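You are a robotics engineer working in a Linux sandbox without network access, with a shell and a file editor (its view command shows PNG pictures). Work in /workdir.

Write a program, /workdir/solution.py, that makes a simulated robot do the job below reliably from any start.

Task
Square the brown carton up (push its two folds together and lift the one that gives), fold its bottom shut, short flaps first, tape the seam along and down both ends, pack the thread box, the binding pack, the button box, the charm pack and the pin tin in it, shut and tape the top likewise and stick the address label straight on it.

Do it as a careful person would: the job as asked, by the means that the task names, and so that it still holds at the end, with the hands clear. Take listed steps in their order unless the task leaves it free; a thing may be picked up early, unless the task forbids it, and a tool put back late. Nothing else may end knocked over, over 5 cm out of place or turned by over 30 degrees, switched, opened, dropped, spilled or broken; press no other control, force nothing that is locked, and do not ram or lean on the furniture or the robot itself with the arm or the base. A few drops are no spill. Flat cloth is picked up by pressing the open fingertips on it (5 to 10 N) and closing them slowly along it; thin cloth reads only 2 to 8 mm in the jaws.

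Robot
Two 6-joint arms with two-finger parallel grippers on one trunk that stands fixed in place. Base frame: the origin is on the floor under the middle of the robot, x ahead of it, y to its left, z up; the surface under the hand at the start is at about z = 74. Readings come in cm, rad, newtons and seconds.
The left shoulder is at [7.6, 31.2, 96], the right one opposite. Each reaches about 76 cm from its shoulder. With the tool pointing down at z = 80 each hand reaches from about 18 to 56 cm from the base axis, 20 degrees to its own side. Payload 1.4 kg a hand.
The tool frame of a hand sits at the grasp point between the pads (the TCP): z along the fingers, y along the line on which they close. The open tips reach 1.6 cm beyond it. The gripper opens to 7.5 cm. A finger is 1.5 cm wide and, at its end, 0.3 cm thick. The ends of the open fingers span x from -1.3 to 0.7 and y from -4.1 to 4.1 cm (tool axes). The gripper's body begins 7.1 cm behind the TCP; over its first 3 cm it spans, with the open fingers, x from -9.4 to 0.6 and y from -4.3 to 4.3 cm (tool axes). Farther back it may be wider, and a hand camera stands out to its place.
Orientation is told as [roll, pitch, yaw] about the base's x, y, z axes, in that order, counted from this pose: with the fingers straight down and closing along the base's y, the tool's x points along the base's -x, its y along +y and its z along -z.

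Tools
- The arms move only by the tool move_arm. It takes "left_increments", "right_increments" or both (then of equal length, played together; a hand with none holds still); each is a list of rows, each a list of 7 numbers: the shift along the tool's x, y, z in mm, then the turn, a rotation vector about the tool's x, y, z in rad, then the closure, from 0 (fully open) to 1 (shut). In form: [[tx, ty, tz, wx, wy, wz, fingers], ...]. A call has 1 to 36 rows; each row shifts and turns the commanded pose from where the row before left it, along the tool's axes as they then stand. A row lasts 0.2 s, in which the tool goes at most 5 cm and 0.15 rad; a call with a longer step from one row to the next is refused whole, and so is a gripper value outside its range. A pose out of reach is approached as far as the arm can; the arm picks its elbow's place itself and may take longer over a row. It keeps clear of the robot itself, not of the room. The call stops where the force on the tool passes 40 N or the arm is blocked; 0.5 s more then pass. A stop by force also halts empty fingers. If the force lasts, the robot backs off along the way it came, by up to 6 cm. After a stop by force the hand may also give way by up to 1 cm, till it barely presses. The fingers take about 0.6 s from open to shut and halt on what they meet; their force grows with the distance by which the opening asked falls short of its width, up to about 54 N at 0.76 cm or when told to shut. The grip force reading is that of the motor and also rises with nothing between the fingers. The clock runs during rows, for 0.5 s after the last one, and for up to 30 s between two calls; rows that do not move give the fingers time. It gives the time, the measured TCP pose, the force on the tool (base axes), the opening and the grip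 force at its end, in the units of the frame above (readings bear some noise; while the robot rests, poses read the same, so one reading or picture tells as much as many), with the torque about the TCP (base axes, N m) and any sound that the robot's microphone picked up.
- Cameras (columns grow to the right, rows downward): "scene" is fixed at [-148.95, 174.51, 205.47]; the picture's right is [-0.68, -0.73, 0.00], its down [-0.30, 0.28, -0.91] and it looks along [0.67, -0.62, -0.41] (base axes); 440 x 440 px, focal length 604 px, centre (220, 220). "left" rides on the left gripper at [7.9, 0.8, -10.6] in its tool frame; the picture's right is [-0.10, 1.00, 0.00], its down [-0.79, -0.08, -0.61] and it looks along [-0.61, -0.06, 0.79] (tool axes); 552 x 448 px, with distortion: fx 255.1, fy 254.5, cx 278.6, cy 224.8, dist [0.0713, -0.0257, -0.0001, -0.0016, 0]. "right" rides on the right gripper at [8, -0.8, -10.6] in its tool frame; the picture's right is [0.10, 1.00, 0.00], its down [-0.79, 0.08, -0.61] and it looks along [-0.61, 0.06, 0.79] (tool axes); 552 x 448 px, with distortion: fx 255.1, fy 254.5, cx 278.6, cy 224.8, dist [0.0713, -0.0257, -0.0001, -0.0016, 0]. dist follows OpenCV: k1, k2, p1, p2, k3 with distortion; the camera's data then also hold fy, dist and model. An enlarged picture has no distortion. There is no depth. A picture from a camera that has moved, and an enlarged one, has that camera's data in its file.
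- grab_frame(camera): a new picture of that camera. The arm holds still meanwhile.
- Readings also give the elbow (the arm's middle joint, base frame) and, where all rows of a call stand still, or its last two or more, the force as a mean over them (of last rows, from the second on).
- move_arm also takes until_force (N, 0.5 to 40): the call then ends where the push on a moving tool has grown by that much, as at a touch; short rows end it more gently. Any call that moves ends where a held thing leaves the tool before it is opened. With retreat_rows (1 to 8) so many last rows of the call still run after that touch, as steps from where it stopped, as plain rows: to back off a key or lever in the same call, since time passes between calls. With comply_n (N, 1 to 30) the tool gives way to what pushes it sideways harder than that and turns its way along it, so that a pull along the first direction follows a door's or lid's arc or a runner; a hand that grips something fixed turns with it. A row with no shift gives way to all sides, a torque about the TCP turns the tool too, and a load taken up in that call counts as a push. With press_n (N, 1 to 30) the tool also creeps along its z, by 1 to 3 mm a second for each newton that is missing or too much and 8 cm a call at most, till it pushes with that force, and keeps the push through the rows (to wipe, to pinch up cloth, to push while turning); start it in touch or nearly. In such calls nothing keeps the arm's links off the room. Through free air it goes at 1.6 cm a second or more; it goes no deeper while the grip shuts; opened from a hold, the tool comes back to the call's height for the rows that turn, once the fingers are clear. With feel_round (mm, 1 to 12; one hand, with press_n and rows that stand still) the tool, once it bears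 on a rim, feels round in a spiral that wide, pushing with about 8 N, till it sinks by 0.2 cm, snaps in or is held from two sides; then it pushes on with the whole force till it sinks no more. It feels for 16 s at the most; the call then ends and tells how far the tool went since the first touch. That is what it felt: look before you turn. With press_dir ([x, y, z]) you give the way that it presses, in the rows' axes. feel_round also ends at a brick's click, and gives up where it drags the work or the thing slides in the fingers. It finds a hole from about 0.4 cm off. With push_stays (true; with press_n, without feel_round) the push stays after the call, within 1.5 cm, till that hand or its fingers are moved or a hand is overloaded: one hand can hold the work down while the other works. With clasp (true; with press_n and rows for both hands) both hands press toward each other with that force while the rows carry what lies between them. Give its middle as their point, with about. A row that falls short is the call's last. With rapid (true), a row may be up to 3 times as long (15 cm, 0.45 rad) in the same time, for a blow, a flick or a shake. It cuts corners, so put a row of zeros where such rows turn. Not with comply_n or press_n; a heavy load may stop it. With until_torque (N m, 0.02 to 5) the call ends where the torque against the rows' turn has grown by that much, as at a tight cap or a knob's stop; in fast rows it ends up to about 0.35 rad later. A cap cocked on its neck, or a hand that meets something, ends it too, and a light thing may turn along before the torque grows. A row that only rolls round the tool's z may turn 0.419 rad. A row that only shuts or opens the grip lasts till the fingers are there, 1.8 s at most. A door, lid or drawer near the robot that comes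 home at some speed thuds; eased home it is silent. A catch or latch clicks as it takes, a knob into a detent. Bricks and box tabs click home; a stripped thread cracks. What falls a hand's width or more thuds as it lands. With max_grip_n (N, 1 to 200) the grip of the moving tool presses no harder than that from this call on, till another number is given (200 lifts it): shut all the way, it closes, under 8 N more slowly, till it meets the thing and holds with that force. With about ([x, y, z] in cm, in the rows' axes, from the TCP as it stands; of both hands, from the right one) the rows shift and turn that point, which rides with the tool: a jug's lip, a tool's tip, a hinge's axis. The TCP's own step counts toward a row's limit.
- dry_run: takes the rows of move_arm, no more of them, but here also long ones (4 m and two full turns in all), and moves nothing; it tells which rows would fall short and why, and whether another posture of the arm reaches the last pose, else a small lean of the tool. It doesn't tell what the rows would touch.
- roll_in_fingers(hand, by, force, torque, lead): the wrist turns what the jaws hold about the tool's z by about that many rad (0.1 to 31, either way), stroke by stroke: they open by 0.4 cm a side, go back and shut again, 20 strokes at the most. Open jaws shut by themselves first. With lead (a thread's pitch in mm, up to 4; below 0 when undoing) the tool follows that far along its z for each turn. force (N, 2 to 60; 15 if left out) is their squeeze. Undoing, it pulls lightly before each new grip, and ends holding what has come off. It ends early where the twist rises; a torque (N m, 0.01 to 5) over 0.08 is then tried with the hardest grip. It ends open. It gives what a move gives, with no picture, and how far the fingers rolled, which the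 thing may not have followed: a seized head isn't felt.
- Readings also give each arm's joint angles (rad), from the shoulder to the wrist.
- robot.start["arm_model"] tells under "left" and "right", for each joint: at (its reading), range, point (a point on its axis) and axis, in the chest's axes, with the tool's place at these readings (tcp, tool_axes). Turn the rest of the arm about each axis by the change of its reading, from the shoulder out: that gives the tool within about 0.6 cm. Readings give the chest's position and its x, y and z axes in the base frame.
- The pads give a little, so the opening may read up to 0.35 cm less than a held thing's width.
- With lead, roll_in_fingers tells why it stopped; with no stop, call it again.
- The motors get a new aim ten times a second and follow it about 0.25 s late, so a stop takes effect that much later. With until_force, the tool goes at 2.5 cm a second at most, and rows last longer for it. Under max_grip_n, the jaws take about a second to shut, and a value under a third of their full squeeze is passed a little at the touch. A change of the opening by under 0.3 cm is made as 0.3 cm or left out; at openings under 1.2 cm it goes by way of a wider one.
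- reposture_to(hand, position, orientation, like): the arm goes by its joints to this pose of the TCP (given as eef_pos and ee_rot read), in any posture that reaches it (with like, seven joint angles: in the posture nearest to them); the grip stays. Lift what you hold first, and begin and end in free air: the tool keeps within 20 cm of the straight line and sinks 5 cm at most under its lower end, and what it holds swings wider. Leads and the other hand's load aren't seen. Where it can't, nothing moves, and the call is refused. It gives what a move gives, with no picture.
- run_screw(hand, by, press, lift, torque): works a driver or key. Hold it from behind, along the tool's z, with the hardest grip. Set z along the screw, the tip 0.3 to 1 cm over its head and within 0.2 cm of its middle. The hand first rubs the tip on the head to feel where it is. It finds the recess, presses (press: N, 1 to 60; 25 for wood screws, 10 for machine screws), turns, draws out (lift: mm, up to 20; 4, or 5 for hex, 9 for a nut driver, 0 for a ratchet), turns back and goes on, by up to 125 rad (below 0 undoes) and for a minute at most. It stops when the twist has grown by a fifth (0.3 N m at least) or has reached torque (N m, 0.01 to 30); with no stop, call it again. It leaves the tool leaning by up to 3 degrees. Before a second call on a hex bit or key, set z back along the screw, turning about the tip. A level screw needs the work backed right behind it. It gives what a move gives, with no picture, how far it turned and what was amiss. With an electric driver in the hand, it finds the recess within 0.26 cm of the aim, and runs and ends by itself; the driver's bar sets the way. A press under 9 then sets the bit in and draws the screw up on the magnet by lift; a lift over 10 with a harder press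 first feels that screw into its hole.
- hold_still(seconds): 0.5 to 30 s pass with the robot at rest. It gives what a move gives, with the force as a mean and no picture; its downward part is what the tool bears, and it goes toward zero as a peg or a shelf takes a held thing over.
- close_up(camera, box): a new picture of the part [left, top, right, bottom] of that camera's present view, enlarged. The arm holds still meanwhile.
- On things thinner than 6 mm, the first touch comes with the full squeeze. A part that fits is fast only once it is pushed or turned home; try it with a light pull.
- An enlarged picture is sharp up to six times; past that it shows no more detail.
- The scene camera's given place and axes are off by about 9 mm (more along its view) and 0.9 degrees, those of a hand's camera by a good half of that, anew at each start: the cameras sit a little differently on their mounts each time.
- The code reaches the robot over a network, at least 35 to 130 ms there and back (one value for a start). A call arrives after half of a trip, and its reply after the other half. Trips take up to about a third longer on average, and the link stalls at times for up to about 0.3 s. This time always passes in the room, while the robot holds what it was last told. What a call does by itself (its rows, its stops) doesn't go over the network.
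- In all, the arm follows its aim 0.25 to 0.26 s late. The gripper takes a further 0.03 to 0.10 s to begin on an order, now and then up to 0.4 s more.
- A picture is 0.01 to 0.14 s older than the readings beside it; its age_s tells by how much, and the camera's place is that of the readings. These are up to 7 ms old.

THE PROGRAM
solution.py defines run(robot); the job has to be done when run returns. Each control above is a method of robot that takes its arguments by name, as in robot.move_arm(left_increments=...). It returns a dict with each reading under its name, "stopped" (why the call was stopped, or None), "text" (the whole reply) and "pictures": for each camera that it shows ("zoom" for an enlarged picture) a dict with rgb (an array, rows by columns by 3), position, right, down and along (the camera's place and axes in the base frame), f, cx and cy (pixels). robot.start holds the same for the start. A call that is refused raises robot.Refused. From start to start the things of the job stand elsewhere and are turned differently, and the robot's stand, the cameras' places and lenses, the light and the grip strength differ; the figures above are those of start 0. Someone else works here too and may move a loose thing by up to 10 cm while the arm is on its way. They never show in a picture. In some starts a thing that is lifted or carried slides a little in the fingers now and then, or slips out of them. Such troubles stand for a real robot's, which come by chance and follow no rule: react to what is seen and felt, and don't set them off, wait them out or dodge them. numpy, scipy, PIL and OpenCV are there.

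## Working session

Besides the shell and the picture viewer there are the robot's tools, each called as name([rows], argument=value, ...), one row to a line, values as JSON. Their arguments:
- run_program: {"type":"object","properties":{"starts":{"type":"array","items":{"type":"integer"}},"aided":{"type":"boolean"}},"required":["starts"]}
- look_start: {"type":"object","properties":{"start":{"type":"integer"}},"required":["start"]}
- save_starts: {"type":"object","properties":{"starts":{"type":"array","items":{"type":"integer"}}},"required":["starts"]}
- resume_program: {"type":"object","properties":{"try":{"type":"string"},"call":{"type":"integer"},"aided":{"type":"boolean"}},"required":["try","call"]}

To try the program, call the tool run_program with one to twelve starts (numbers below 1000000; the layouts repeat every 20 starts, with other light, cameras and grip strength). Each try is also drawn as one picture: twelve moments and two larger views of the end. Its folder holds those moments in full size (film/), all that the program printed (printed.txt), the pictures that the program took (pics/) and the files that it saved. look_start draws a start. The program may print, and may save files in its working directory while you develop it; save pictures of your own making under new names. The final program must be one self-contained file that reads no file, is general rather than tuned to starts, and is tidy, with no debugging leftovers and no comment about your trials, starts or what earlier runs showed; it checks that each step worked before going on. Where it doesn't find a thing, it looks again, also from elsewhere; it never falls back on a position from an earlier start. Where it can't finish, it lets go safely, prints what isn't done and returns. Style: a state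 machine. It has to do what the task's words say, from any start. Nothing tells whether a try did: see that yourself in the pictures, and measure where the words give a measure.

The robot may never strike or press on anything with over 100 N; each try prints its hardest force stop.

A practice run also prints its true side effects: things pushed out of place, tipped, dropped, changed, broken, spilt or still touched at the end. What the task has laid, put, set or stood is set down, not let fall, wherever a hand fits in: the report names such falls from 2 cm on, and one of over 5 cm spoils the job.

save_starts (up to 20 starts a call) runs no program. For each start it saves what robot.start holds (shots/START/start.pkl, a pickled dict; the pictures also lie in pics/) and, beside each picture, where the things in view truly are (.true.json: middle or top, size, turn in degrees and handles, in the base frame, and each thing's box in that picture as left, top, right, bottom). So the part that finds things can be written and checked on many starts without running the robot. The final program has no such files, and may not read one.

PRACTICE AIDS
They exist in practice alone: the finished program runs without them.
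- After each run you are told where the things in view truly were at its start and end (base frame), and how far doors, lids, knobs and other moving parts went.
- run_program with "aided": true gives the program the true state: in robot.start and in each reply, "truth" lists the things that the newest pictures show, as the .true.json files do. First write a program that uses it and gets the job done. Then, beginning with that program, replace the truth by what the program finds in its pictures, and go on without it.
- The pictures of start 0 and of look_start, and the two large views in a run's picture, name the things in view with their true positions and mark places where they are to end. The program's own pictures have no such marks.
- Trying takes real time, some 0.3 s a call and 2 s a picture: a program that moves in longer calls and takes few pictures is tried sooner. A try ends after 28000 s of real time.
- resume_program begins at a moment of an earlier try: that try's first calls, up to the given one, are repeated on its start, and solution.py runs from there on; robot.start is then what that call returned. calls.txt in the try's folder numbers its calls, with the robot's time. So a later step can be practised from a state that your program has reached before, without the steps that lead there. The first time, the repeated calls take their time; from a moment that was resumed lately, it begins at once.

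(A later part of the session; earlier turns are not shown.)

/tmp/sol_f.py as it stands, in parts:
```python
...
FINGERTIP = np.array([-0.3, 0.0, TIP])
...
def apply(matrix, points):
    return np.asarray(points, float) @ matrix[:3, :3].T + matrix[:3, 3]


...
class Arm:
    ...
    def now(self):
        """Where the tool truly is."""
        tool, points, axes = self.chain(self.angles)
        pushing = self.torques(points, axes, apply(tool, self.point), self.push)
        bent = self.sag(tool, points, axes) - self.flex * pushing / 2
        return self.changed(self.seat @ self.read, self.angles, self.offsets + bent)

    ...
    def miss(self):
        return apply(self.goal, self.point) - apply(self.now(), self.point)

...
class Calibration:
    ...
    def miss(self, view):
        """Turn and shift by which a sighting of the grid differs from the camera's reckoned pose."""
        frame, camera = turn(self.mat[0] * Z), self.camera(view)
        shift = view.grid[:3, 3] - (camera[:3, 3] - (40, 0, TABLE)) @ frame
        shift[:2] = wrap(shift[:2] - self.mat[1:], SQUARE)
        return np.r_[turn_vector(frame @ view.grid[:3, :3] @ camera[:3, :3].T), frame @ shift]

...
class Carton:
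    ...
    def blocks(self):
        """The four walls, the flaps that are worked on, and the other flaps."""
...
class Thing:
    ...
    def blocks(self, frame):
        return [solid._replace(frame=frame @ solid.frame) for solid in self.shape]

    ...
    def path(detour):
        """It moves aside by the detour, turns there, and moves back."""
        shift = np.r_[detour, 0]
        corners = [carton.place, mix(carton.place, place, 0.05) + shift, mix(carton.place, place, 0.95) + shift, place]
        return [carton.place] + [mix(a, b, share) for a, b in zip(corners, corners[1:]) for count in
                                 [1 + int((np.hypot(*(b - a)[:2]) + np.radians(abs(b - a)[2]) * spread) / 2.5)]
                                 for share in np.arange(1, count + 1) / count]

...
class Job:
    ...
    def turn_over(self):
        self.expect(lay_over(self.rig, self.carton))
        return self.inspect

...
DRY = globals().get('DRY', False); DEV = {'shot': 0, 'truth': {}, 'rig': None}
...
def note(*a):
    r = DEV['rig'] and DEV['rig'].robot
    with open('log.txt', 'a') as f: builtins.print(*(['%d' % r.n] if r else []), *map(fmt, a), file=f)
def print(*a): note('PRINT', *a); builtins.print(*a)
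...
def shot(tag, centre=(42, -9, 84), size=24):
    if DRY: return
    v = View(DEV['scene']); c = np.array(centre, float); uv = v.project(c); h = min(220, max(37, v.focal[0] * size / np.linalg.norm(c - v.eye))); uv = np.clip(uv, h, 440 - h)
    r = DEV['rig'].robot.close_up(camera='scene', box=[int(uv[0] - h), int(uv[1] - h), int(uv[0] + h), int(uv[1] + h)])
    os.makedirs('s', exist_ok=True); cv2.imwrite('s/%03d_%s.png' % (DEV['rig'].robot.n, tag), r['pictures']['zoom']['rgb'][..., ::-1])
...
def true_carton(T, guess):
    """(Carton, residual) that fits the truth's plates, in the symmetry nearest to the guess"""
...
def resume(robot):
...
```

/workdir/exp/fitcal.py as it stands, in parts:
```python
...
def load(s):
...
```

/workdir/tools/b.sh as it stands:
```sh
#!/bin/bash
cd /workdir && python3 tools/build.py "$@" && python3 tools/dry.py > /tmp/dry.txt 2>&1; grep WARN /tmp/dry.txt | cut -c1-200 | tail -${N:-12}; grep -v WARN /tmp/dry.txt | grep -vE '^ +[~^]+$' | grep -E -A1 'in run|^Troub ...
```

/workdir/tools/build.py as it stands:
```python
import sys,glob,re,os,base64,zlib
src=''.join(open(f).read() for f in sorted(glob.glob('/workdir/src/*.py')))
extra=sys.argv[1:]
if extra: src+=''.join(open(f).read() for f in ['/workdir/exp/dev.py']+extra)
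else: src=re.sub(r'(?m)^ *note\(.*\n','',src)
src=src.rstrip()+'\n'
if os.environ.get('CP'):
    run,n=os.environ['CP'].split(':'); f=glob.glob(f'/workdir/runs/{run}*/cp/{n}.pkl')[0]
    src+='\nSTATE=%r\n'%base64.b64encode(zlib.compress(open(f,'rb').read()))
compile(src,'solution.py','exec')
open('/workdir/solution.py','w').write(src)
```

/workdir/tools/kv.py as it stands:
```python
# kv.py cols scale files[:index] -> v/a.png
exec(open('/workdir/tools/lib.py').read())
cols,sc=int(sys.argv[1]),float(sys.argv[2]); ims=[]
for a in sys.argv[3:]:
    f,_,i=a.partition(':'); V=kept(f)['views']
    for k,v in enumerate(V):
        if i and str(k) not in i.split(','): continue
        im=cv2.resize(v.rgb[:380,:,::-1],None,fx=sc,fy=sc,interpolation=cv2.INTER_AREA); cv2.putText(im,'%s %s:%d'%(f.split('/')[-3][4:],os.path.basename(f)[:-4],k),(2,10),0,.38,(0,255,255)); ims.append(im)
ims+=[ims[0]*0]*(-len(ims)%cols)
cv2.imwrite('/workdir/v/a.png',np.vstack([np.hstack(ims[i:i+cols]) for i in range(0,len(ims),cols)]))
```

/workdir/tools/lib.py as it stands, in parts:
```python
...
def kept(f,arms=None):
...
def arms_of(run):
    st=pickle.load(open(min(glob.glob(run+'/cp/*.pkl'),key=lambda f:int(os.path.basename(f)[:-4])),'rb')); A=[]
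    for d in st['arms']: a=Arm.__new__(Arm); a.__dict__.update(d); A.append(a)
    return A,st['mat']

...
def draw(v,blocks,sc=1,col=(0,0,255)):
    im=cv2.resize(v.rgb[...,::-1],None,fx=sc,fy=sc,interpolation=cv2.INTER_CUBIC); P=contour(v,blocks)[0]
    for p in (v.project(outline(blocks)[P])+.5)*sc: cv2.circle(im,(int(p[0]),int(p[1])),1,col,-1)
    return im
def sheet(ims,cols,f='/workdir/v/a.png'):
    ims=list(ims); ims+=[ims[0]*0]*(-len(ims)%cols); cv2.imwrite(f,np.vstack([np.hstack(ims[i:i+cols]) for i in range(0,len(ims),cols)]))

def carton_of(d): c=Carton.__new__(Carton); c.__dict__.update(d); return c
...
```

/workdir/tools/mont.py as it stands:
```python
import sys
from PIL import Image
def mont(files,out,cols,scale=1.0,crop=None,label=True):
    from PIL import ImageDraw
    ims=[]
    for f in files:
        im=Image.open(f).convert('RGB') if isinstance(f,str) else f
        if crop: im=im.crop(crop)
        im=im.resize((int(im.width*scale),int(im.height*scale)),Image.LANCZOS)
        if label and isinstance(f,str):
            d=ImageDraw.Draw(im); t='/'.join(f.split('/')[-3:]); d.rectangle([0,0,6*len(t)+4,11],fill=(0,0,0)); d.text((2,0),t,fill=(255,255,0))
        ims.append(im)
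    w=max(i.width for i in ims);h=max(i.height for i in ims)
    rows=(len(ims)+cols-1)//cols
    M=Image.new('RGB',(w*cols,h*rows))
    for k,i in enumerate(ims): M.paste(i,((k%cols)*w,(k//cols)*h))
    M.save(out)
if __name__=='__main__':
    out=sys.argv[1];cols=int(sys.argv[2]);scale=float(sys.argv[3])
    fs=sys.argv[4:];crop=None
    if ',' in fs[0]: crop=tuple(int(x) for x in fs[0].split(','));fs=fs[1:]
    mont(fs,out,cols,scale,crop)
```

```bash
cd /workdir && for s in 11 13 14 21 22 24 25 27 29; do echo "$s $(grep 'inside thread(' runs/069_start$s/log.txt | tail -1 | cut -c14-230)"; done; grep -h ' inside [a-z]* [a-z]* [0-9]' runs/069_start*/log.txt | awk '{a[$3]=a[$3]" "int($5)} END{for(k in a) print k,a[k]}'
```

```text
11  thread(2.1 3.6 -3.1 4.1 4) binding(2.3 -3.7 -3.7 -5.9 3) button(-7.3 -3.6 -3.3 0.1 0) charm(-0.8 -3.6 -1.6 -2.9 3) pin(-7.3 3.6 -3.4 -0.9 0) moved (-0.08 -0.08 0)
13  thread(1.6 3.7 -3.1 4.5 3) binding(2.1 -3.9 -3.7 -5.5 3) button(-7.5 -3.7 -3.3 -0.5 0) charm(-0.9 -3.9 -1.6 0.5 3) pin(-7.6 3.3 -3.4 0.5 0) moved (-0.14 -0.26 0)
14  thread(2.2 4 -3.1 4.1 4) binding(2.4 -3.5 -3.7 -5.9 3) button(-7.4 -3.3 -3.3 5.1 0) charm(-0.1 -3.1 -1.6 -1.9 3) pin(-6.4 3.9 -3.4 0.1 0) moved (0.27 -0.29 0)
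21  thread(2.2 3.5 -3.1 4.1 4) binding(2.9 -4.3 -3.6 -5.9 4) button(-7.3 -3.7 -3.3 0.1 0) charm(-0.6 -3.8 -1.7 0.1 4) pin(-7.3 3.5 -3.4 -1.9 0) moved (-0.06 -0.11 0)
22  thread(1.3 3.7 -3.2 4.2 3) binding(1.8 -3.6 -3.7 -5.8 3) button(-7.6 -3.6 -3.3 -0.8 0) charm(-1.2 -3.4 -1.6 -0.8 3) pin(-7.4 3.4 -3.4 -1.8 0) moved (-0.12 -0.04 0)
24  thread(1.9 3.9 -3.1 5.4 3) binding(1.8 -4.1 -3.7 -2.6 3) button(-7.8 -3.9 -3.3 -1.6 0) charm(-1.1 -4.2 -1.7 7.4 3) pin(-7.5 3.7 -3.4 -3.6 0) moved (-0.06 0.01 0)
25  thread(1.4 3.7 -3.1 4.6 3) binding(1.6 -3.6 -3.7 -5.4 3) button(-7.7 -3.4 -3.3 0.6 0) charm(-1.2 -3.2 -1.6 -0.4 3) pin(-7.6 3.9 -3.4 0.6 0) moved (-0.1 -0.02 0)
27  thread(1.9 3.7 -3.1 4.4 3) binding(3.2 -4 -3.6 -2.6 4) button(-7.2 -3.6 -3.3 -0.6 0) charm(-0.4 -3.8 -1.7 1.4 4) pin(-7.1 3.3 -3.4 9.4 0) moved (-0.09 -0.27 0)
29  thread(1.9 3.7 -3.1 4.5 3) binding(2.7 -4 -3.6 -4.5 3) button(-7.3 -3.7 -3.3 0.5 0) charm(-0.4 -3.8 -1.6 -0.5 3) pin(-7.3 3.1 -3.4 -0.5 0) moved (-0.17 -0.21 0)
charm  7 8 15 18 18 18 10 12 16 15
binding  7 6 5 7 9 7 8 8 5 6
thread  14 15 15 14 15 16 15 13 15 14
pin  45 44 37 34 31 35 43 37 37 38
button  21 19 19 26 27 24 17 28 22 25
```

```bash
cd /workdir && ls runs/069_start26/k | tr '\n' ' '; python3 tools/kv.py 3 0.8 runs/069_start26/k/{291_find,328_inside,350_find,354_find,376_inside,410_inside}.pkl
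```

```text
027_carton.pkl 027_survey.pkl 029_find.pkl 044_carton.pkl 062_carton.pkl 080_carton.pkl 095_carton.pkl 117_carton.pkl 131_carton.pkl 169_carton.pkl 171_find.pkl 254_carton.pkl 258_carton.pkl 273_carton.pkl 288_carton.pkl 291_find.pkl 308_inside.pkl 311_find.pkl 328_inside.pkl 343_carton.pkl 347_carton.pkl 350_find.pkl 354_find.pkl 358_find.pkl 362_find.pkl 376_inside.pkl 393_inside.pkl 410_inside.pkl 414_carton.pkl 428_carton.pkl 450_carton.pkl 472_carton.pkl 486_carton.pkl 508_carton.pkl 522_carton.pkl 544_carton.pkl 566_carton.pkl 580_carton.pkl 602_carton.pkl 616_carton.pkl 630_carton.pkl 636_find.pkl 
```

View /workdir/v/a.png

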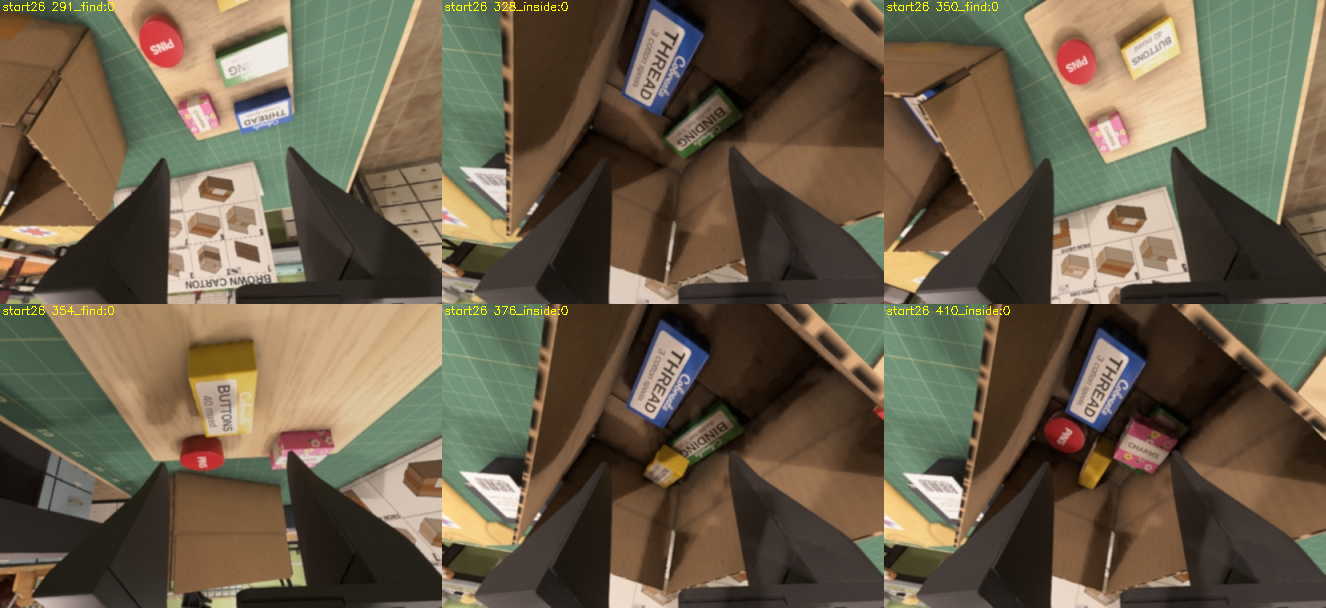

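```bash
cd /workdir && grep -h 'carton lying' runs/06[359]_start*/log.txt | grep 'un (90' | awk '{print $4,$5,$6,$8}' | tr '\n' ';'; echo; sed -n '262,290p' runs/069_start22/calls.txt | cut -c1-120; ls runs/069_start22/film runs/069_start22/pics | head -30; grep -E 'carton stands' runs/069_start27/log.txt | tail -9 | cut -c1-150
```

```text
(40.66 -8.53 89.83) -2;(40.78 -8.91 89.4) -2;(38.55 -8.28 86.26) -2;(40.62 -8.81 89.51) -2;(39.67 -8.55 86.21) -2;(40.8 -8.82 89.25) -2;(40.35 -8.97 89.83) -2;(38.33 -8.63 87.56) -2;(40.65 -8.71 90) -2;(39.62 -8.63 87.47) -2;(40.41 -8.73 89.6) -2;(37.84 -8.33 85.26) -2;(40.45 -8.85 89.62) -1;(40.51 -8.64 89.34) -2;(40.43 -8.66 89.04) -1;(39.97 -8.6 86.73) -2;(40.53 -8.68 89.44) -3;(40.81 -8.68 89.69) -2;(39.18 -8.51 86.92) -2;(40.34 -8.68 90.2) -2;(32.37 -8.24 91.18) -2;(36.4 -12.13 95.03) -3;(41.2 -15.37 97.85) -3;(40.86 -9 90.02) -2;(40.69 -8.73 90.31) -2;(40.65 -8.62 88.87) -2;(40.85 -8.69 90.04) -2;(40.4 -8.63 88.69) -2;
262 490.4 s grab_frame
263 492.2 s move_arm
264 496.3 s move_arm
265 497.7 s move_arm
266 504.1 s move_arm
267 506.6 s move_arm
268 510.7 s move_arm
269 515.0 s move_arm
270 518.9 s move_arm
271 521.1 s move_arm
272 525.4 s move_arm
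273 527.0 s move_arm
274 530.9 s move_arm
275 532.4 s move_arm
276 532.5 s grab_frame
277 532.6 s grab_frame
278 534.4 s move_arm
279 542.5 s move_arm
280 543.3 s move_arm
281 547.0 s move_arm
282 548.6 s move_arm
283 551.5 s move_arm
284 553.1 s move_arm
285 558.6 s move_arm
286 560.0 s move_arm
287 561.5 s move_arm
288 562.9 s move_arm
289 565.6 s move_arm
290 566.8 s move_arm
runs/069_start22/film:
00_0s.png
01_57s.png
02_109s.png
03_160s.png
04_228s.png
05_319s.png
06_504s.png
07_703s.png
08_875s.png
09_1024s.png
10_1264s.png
11_1435s.png

runs/069_start22/pics:
000_left.json
000_left.png
000_right.json
000_right.png
000_scene.json
000_scene.png
002_left.json
002_left.png
003_right.json
003_right.png
005_left.json
005_left.png
006_right.json
006_right.png
009_left.json
425 carton stands (43.33 -8.49 150.5) sh -2 fl (82 59 -0 0) un (90 90 90 90) q 0.88 | err (0.1 0.01 -0.61) sh 1 (-1 -27 -0 0) res 0.09
447 carton stands (42.89 -8.69 152) sh -2 fl (83 88 -0 0) un (90 90 90 90) q 0.87 | err (0.1 0.02 -0.6) sh 1 (-1 1 -0 0) res 0.10
460 carton stands (43.64 -8.51 148.7) sh -2 fl (83 88 0 0) un (90 90 90 90) q 0.87 | err (0.1 0.01 -0.63) sh 0 (-1 1 0 -0) res 0.09
501 carton stands (43.07 -8.61 153.6) sh 0 fl (85 89 51 53) un (90 90 90 90) q 0.90 | err (0.12 -0.03 -0.39) sh 1 (-3 1 1 2) res 0.10
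518 carton stands (44.17 -8.83 150.1) sh 0 fl (85 91 54 55) un (90 90 90 90) q 0.90 | err (0.15 -0.04 -0.35) sh 1 (-3 3 1 2) res 0.08
600 carton stands (44.31 -8.89 150.4) sh 0 fl (90 90 90 90) un (90 90 90 90) q 0.89 | err (0.13 -0.04 -0.52) sh 1 (0 -0 -0 -0) res 0.07
604 carton stands (44.31 -8.9 150.4) sh 0 fl (90 90 90 90) un (90 90 90 90) q 0.89 | err (0.13 -0.05 -0.52) sh 1 (0 -0 -0 -0) res 0.07
624 carton stands (42.12 -4.05 169.3) sh -0 fl (90 90 90 90) un (90 90 90 90) q 0.88 | err (0.08 0.04 -0.24) sh 0 (0 -0 -0 -0) res 0.07
667 carton stands (42.13 -4.02 169.2) sh -0 fl (90 90 90 90) un (90 90 90 90) q 0.88 | err (0.09 0.02 -0.2) sh 0 (0 0 -0 -0) res 0.08
```

```bash
cd /workdir && cat > exp/e35.py <<'E'
def run(robot):
    job=resume(robot); rig=job.rig; move0=rig.move
    def move(*a,**k):
        r=move0(*a,**k); shot('m',(40,-8,88),24); c,res=true_carton(rig.robot.truth,job.carton) if not DRY else (0,0)
        note(*[x for arm in rig.arms for x in (apply(arm.now(),FINGERTIP),arm.miss(),arm.force)],res); return r
    rig.move=move
    try: job.turn_over()
    except Trouble as t: note(t)
E
CP=069_start22:262 tools/b.sh exp/truth.py exp/e35.py
```

```text
WARN [('travel', 811), ('move', 2387)] {'left eased6': 0.5}
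WARN [('travel', 811), ('move', 2387)] {'right eased6': -11.0}
WARN [('lead', 1382), ('move', 2387)] {'right eased6': -11.1}
WARN [('lead', 1382), ('move', 2387)] {'right eased6': -16.7}
dry ok, t=28
```

resume_program(try="069_start22", call=262, aided=true)

```text
start 22: the program ran to its end; ended at 522 s after 18 calls; force stops 0; side effects: none; picture: runs/070_start22/film.png
truly, at the start (base frame, cm): brown carton middle [41.9, -9.5, 74.2], turned -107.0 degrees; thread box middle [56.3, 24.6, 76.1], turned -89.0 degrees; brown carton inside top [37.6, -8.2, 82.3], turned -107.0 degrees; binding pack middle [47.3, 24.5, 75.6], turned -89.0 degrees; button box middle [38.3, 25.4, 75.9], turned -89.0 degrees; charm pack middle [53.4, 13.9, 75.8], turned -89.0 degrees; pin tin middle [41.4, 14.0, 75.7], turned -89.0 degrees; address label middle [62.1, -31.2, 81.5], turned -104.0 degrees; brown carton back wall middle [37.2, -24.8, 75.1], turned to 178.0 degrees (shut 90.0, open 0.0); brown carton back bottom flap middle [28.5, -22.1, 75.1], turned to 0.0 degrees (shut 90.0, open 0.0); brown carton front bottom flap middle [33.2, -6.8, 74.2], turned to 0.0 degrees (shut 90.0, open 0.0); brown carton left wall middle [42.9, -6.2, 74.8], turned to 2.0 degrees (shut 90.0, open 0.0); brown carton left bottom flap middle [34.6, -3.6, 74.8], turned to 0.0 degrees (shut 90.0, open 0.0); brown carton back top flap middle [45.9, -27.5, 75.1], turned to 0.0 degrees (shut 90.0, open 0.0); brown carton front top flap middle [50.6, -12.2, 74.2], turned to 0.0 degrees (shut 90.0, open 0.0); brown carton left top flap middle [51.3, -8.8, 74.8], turned to 0.0 degrees (shut 90.0, open 0.0)
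truly, at the end (base frame, cm): brown carton middle [32.4, -7.3, 90.5], turned -87.0 degrees; thread box middle [56.3, 24.6, 76.1], turned -89.0 degrees; binding pack middle [47.3, 24.5, 75.6], turned -89.0 degrees; button box middle [38.3, 25.4, 75.9], turned -89.0 degrees; charm pack middle [53.4, 13.9, 75.8], turned -89.0 degrees; pin tin middle [41.4, 14.0, 75.7], turned -89.0 degrees; address label middle [62.1, -31.2, 81.5], turned -104.0 degrees; brown carton left bottom flap middle [36.7, 0.3, 82.5], turned to 90.0 degrees (shut 90.0, open 0.0); brown carton right wall middle [32.9, -19.3, 82.3], turned to 87.6 degrees (shut 90.0, open 0.0); brown carton right bottom flap middle [37.3, -15.0, 82.2], turned to 91.7 degrees (shut 90.0, open 0.0); brown carton left wall middle [31.8, 4.1, 82.3], turned to 87.6 degrees (shut 90.0, open 0.0); brown carton front bottom flap middle [37.4, -7.0, 86.5], turned to 90.2 degrees (shut 90.0, open 0.0); brown carton back bottom flap middle [37.4, -7.7, 78.2], turned to 90.3 degrees (shut 90.0, open 0.0); brown carton right top flap middle [24.2, -19.7, 82.4], turned to -0.0 degrees (shut 90.0, open 0.0); brown carton left top flap middle [23.1, 3.7, 82.3], turned to 0.0 degrees (shut 90.0, open 0.0); order board middle [47.4, 20.0, 74.3], turned -89.0 degrees
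truly, parts that move: brown carton back wall turns from 90 (shut) to 0 (open) degrees: 178 at the start, 45 to 178 on the way, 92.4 at the end; brown carton back bottom flap turns from 90 (shut) to 0 (open) degrees: 0 at the start, -2.7 to 90.4 on the way, 90.3 at the end; brown carton front bottom flap turns from 90 (shut) to 0 (open) degrees: 0 at the start, -2.6 to 90.4 on the way, 90.2 at the end; brown carton left wall turns from 90 (shut) to 0 (open) degrees: 2 at the start, 2 to 135 on the way, 87.6 at the end; brown carton left bottom flap turns from 90 (shut) to 0 (open) degrees: 0 at the start, 0 to 152.2 on the way, 90 at the end; brown carton back top flap turns from 90 (shut) to 0 (open) degrees: 0 at the start, -0.1 to 3 on the way, 0.5 at the end; brown carton front top flap turns from 90 (shut) to 0 (open) degrees: 0 at the start, 0 to 4.1 on the way, 0.6 at the end; brown carton left top flap turns from 90 (shut) to 0 (open) degrees: 0 at the start, 0 to 0 on the way, 0 at the end
```

```bash
cd /workdir && cut -c1-200 runs/070_start22/log.txt; python3 tools/mont.py v/a.png 5 0.6 runs/070_start22/s/*.png; grep -B1 'STATE 2 5 turn_over' runs/06[359]_start*/log.txt | grep carton | awk '{print $4,$5,$6}' | tr '\n' ';'
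```

```text
264 (33.76 5.83 104.7) (-0.17 0.13 -0.07) (-0.5 0.34 -0.71) (33.78 -23.33 104.5) (-0.2 -0.21 0.13) (0 0.34 -0.11) 0.06
266 (29.91 -6.53 88.05) (-0.33 0.02 -0.15) (0.4 -0.6 0.9) (33.79 -23.33 104.5) (-0.21 -0.21 0.13) (0.1 0 -0.5) 0.07
268 (29.91 -6.53 88.05) (-0.33 0.02 -0.15) (0.14 -0.29 0.43) (33.66 -23.36 104.7) (-0.08 -0.18 0.02) (-0.44 0.39 -0.33) 0.07
270 (29.9 -6.53 88.04) (-0.32 0.02 -0.14) (0.1 -0.2 0.7) (55.25 -19.82 88.46) (-0.31 -0.11 -0.56) (3.8 -0.4 0.5) 0.06
272 (32.77 -8.67 88.58) (-0.98 1 -0.68) (-5.7 1.5 0.6) (54.39 -18.27 87.89) (-1.65 -0.49 0.01) (6 -2.2 0.5) 0.70
274 (32.71 -0.99 94.21) (0.06 0.28 0.09) (-3.28 4.39 0.92) (45.24 -20.96 93.96) (-0.26 -0.06 0.34) (6.64 -7.69 -0.56) 7.80
276 (35.84 3.31 94.6) (-0.35 0.04 -0.1) (-3.3 8.75 -1.51) (35.53 -20.29 94.42) (-0.05 -0.06 0.08) (-3.03 -8.01 -1.34) 10.43
278 (41.62 3.52 87.66) (-0.12 -0.17 -0.11) (-4.8 6.3 -1.4) (41.28 -19.99 88.37) (0.22 -0.36 -0.82) (-2.1 -5.2 1.6) 5.16
280 (41.72 5.7 87.22) (-0.22 0.15 0.13) (3.2 -1.5 0.2) (41.59 -22.67 87.23) (-0.09 -0.18 0.12) (3.8 0.6 0.3) 0.06
(43.81 -9.97 150.4);(44.63 -8.44 150.4);(44.56 -9.59 150.3);(45.01 -8.77 149.9);(44.41 -8.92 148.8);(45.03 -8.52 150.2);(44.67 -9.06 150.5);(44.47 -9.19 150.7);(44.92 -9.02 150);(44.52 -9.77 153);(45.15 -8.67 150.1);(44.03 -9.61 151.5);(44.82 -8.53 149.8);(44.98 -8.78 148.3);(44.84 -8.41 148.8);(45.05 -8.5 148.3);(43.75 -9.7 147.1);(44.22 -9.23 151.6);(44.52 -9.84 150.5);(44.69 -8.69 147.8);(44.6 -8.8 152.1);(43.58 -9.14 149.6);(44.07 -9.21 151);(43.72 -8.93 150.7);(44.87 -8.7 152);(43.5 -8.44 147.7);
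```

View /workdir/v/a.png

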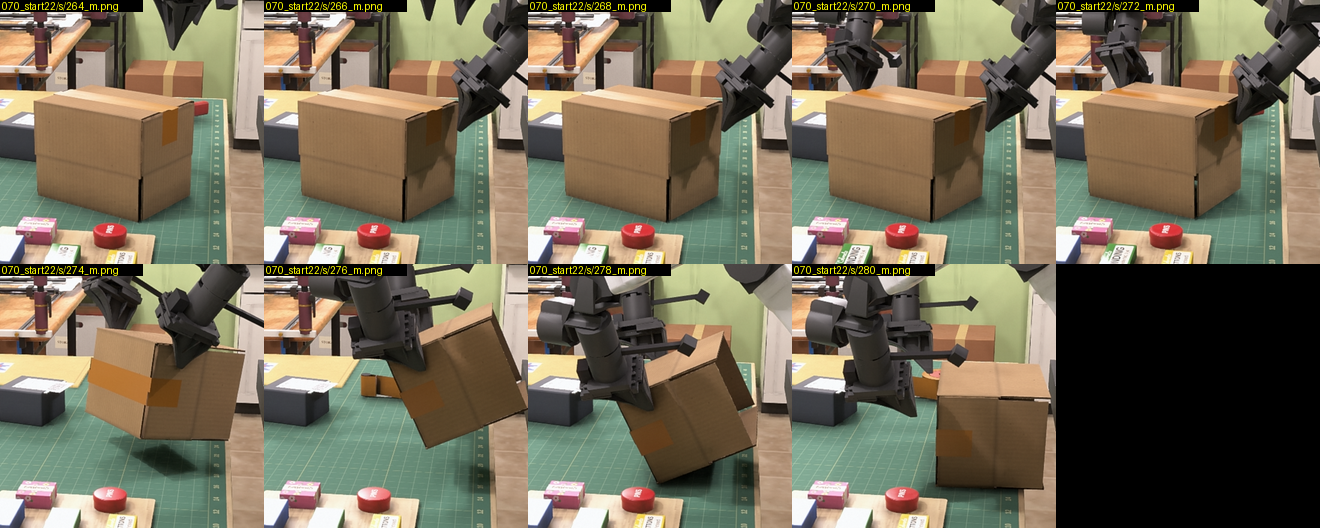

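```bash
cd /workdir; grep -h 'carton lying' runs/06[359]_start*/log.txt | grep 'un (0' | awk '$8<13{print $4,$5,$6,$8}' | tr '\n' ';'; echo; grep -h ' flap ' runs/06[359]_start*/log.txt | awk '{print $3}' | sort | uniq -c | tr '\n' ' '; cat > /tmp/t3.py <<'E'
exec(open('/workdir/tools/lib.py').read())
# errors of short flaps while the longs are open
rows=[]
for f in sorted(glob.glob('/workdir/runs/06[359]_start*/k/*_carton.pkl')):
    d=pickle.load(open(f,'rb'))
    if not d['true'] or d['res']>1 or d['found']['lying']: continue
    e=d['found']['flaps']-d['true']['flaps']; t=d['true']['flaps']
    if t[2:].max()<15 and np.abs(e).max()>4 or np.abs(e[2:]).max()>6: print(f[14:],t.round(),e.round())
    rows.append(e)
print(len(rows))
E
python3 /tmp/t3.py; cat > /tmp/t4.py <<'E'
exec(open('/workdir/tools/lib.py').read())
f=sys.argv[1]; A,_=arms_of(os.path.dirname(os.path.dirname(f))); d=kept(f,A); c=carton_of(d['found'])
sheet([draw(v,c.blocks(),2)[0:560,200:900] for v in d['views']],2)
E
python3 /tmp/t4.py runs/069_start27/k/425_carton.pkl
```

```text
(38.48 -7.42 89.99) -1;(38.99 -8.08 90.27) -1;(38.82 -7.6 90.14) -1;(39.86 -7.25 87.3) -1;(39.65 -7.44 91.03) -1;(39.29 -8.05 92) -0;(39.61 -7.71 88.93) -1;(40.27 -8.12 92.88) -0;(38.53 -7.93 89.92) -0;(40.14 -7.36 90.71) -1;(39.06 -7.72 90.46) -1;(39.94 -7.58 90.71) -1;(39.12 -7.96 90.34) -0;(38.6 -7.57 89.35) -1;(39.14 -8.2 89.34) -1;(39.21 -7.94 92.55) -0;(39.43 -7.53 90.53) -1;(39.94 -8 91.13) -1;(40.1 -7.14 90.47) -1;(39.03 -7.5 90.14) -1;(39.7 -7.82 90.98) 2;(39.27 -8.25 88.72) -1;(39.95 -7.25 87.72) -1;(39.56 -7.65 88.42) -1;(39.03 -7.29 89.96) -1;(39.37 -7.46 91.29) -1;(40.4 -7.98 89.61) -1;(38.66 -7.77 90.76) -1;
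      2 0.00       1 0.24      18 0.25      19 0.26      13 0.27       3 0.28 063_start0/k/119_carton.pkl [91. 92. -1. -1.] [ -1. -87.  -0.   1.]
063_start1/k/121_carton.pkl [92. 92. -1. -1.] [ -1. -77.   0.   1.]
063_start1/k/143_carton.pkl [93. 92. -1. -1.] [ -1. -80.   0.   1.]
063_start1/k/156_carton.pkl [92. 92. -1. -1.] [ -1. -77.   0.   1.]
063_start1/k/178_carton.pkl [93. 92. -1. -1.] [ -1. -77.   0.   1.]
063_start1/k/191_carton.pkl [93. 92. -1. -0.] [ -0. -77.   0.   1.]
063_start1/k/213_carton.pkl [93. 92. -1. -0.] [ -1. -80.  -0.   1.]
063_start1/k/226_carton.pkl [93. 92. -1.  0.] [ -1. -76.   0.   1.]
065_start10/k/429_carton.pkl [88. 87. 50. 51.] [-1.  1.  0. 11.]
065_start14/k/425_carton.pkl [88. 88. 50. 51.] [ -1. -56.   0.  11.]
065_start20/k/370_carton.pkl [-0.  0.  1. -1.] [-0.  5.  0.  0.]
065_start23/k/098_carton.pkl [ 0.  0.  0. -1.] [ 1. -6. -0.  2.]
065_start23/k/177_carton.pkl [91. 91. 48. 51.] [-3. -1. -1. 11.]
065_start26/k/175_carton.pkl [92. 91. 49. 51.] [-3. -0. -1. 11.]
065_start26/k/243_carton.pkl [92. 91. 48. 53.] [-2. -1. 42. 37.]
069_start11/k/136_carton.pkl [91. 94. 51. 52.] [-1. -1. -1. 11.]
069_start13/k/385_carton.pkl [ 0. -0.  1. -1.] [-4.  3.  1.  0.]
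069_start14/k/464_carton.pkl [88. 87. 50. 51.] [-1. -0.  0. 11.]
069_start22/k/293_carton.pkl [ 0. -0.  0.  2.] [98.  2.  0. -2.]
069_start22/k/308_carton.pkl [ 0. -0.  0.  2.] [88.  4.  3.  1.]
069_start27/k/425_carton.pkl [83. 86.  0. -0.] [ -1. -27.  -0.   0.]
381
```

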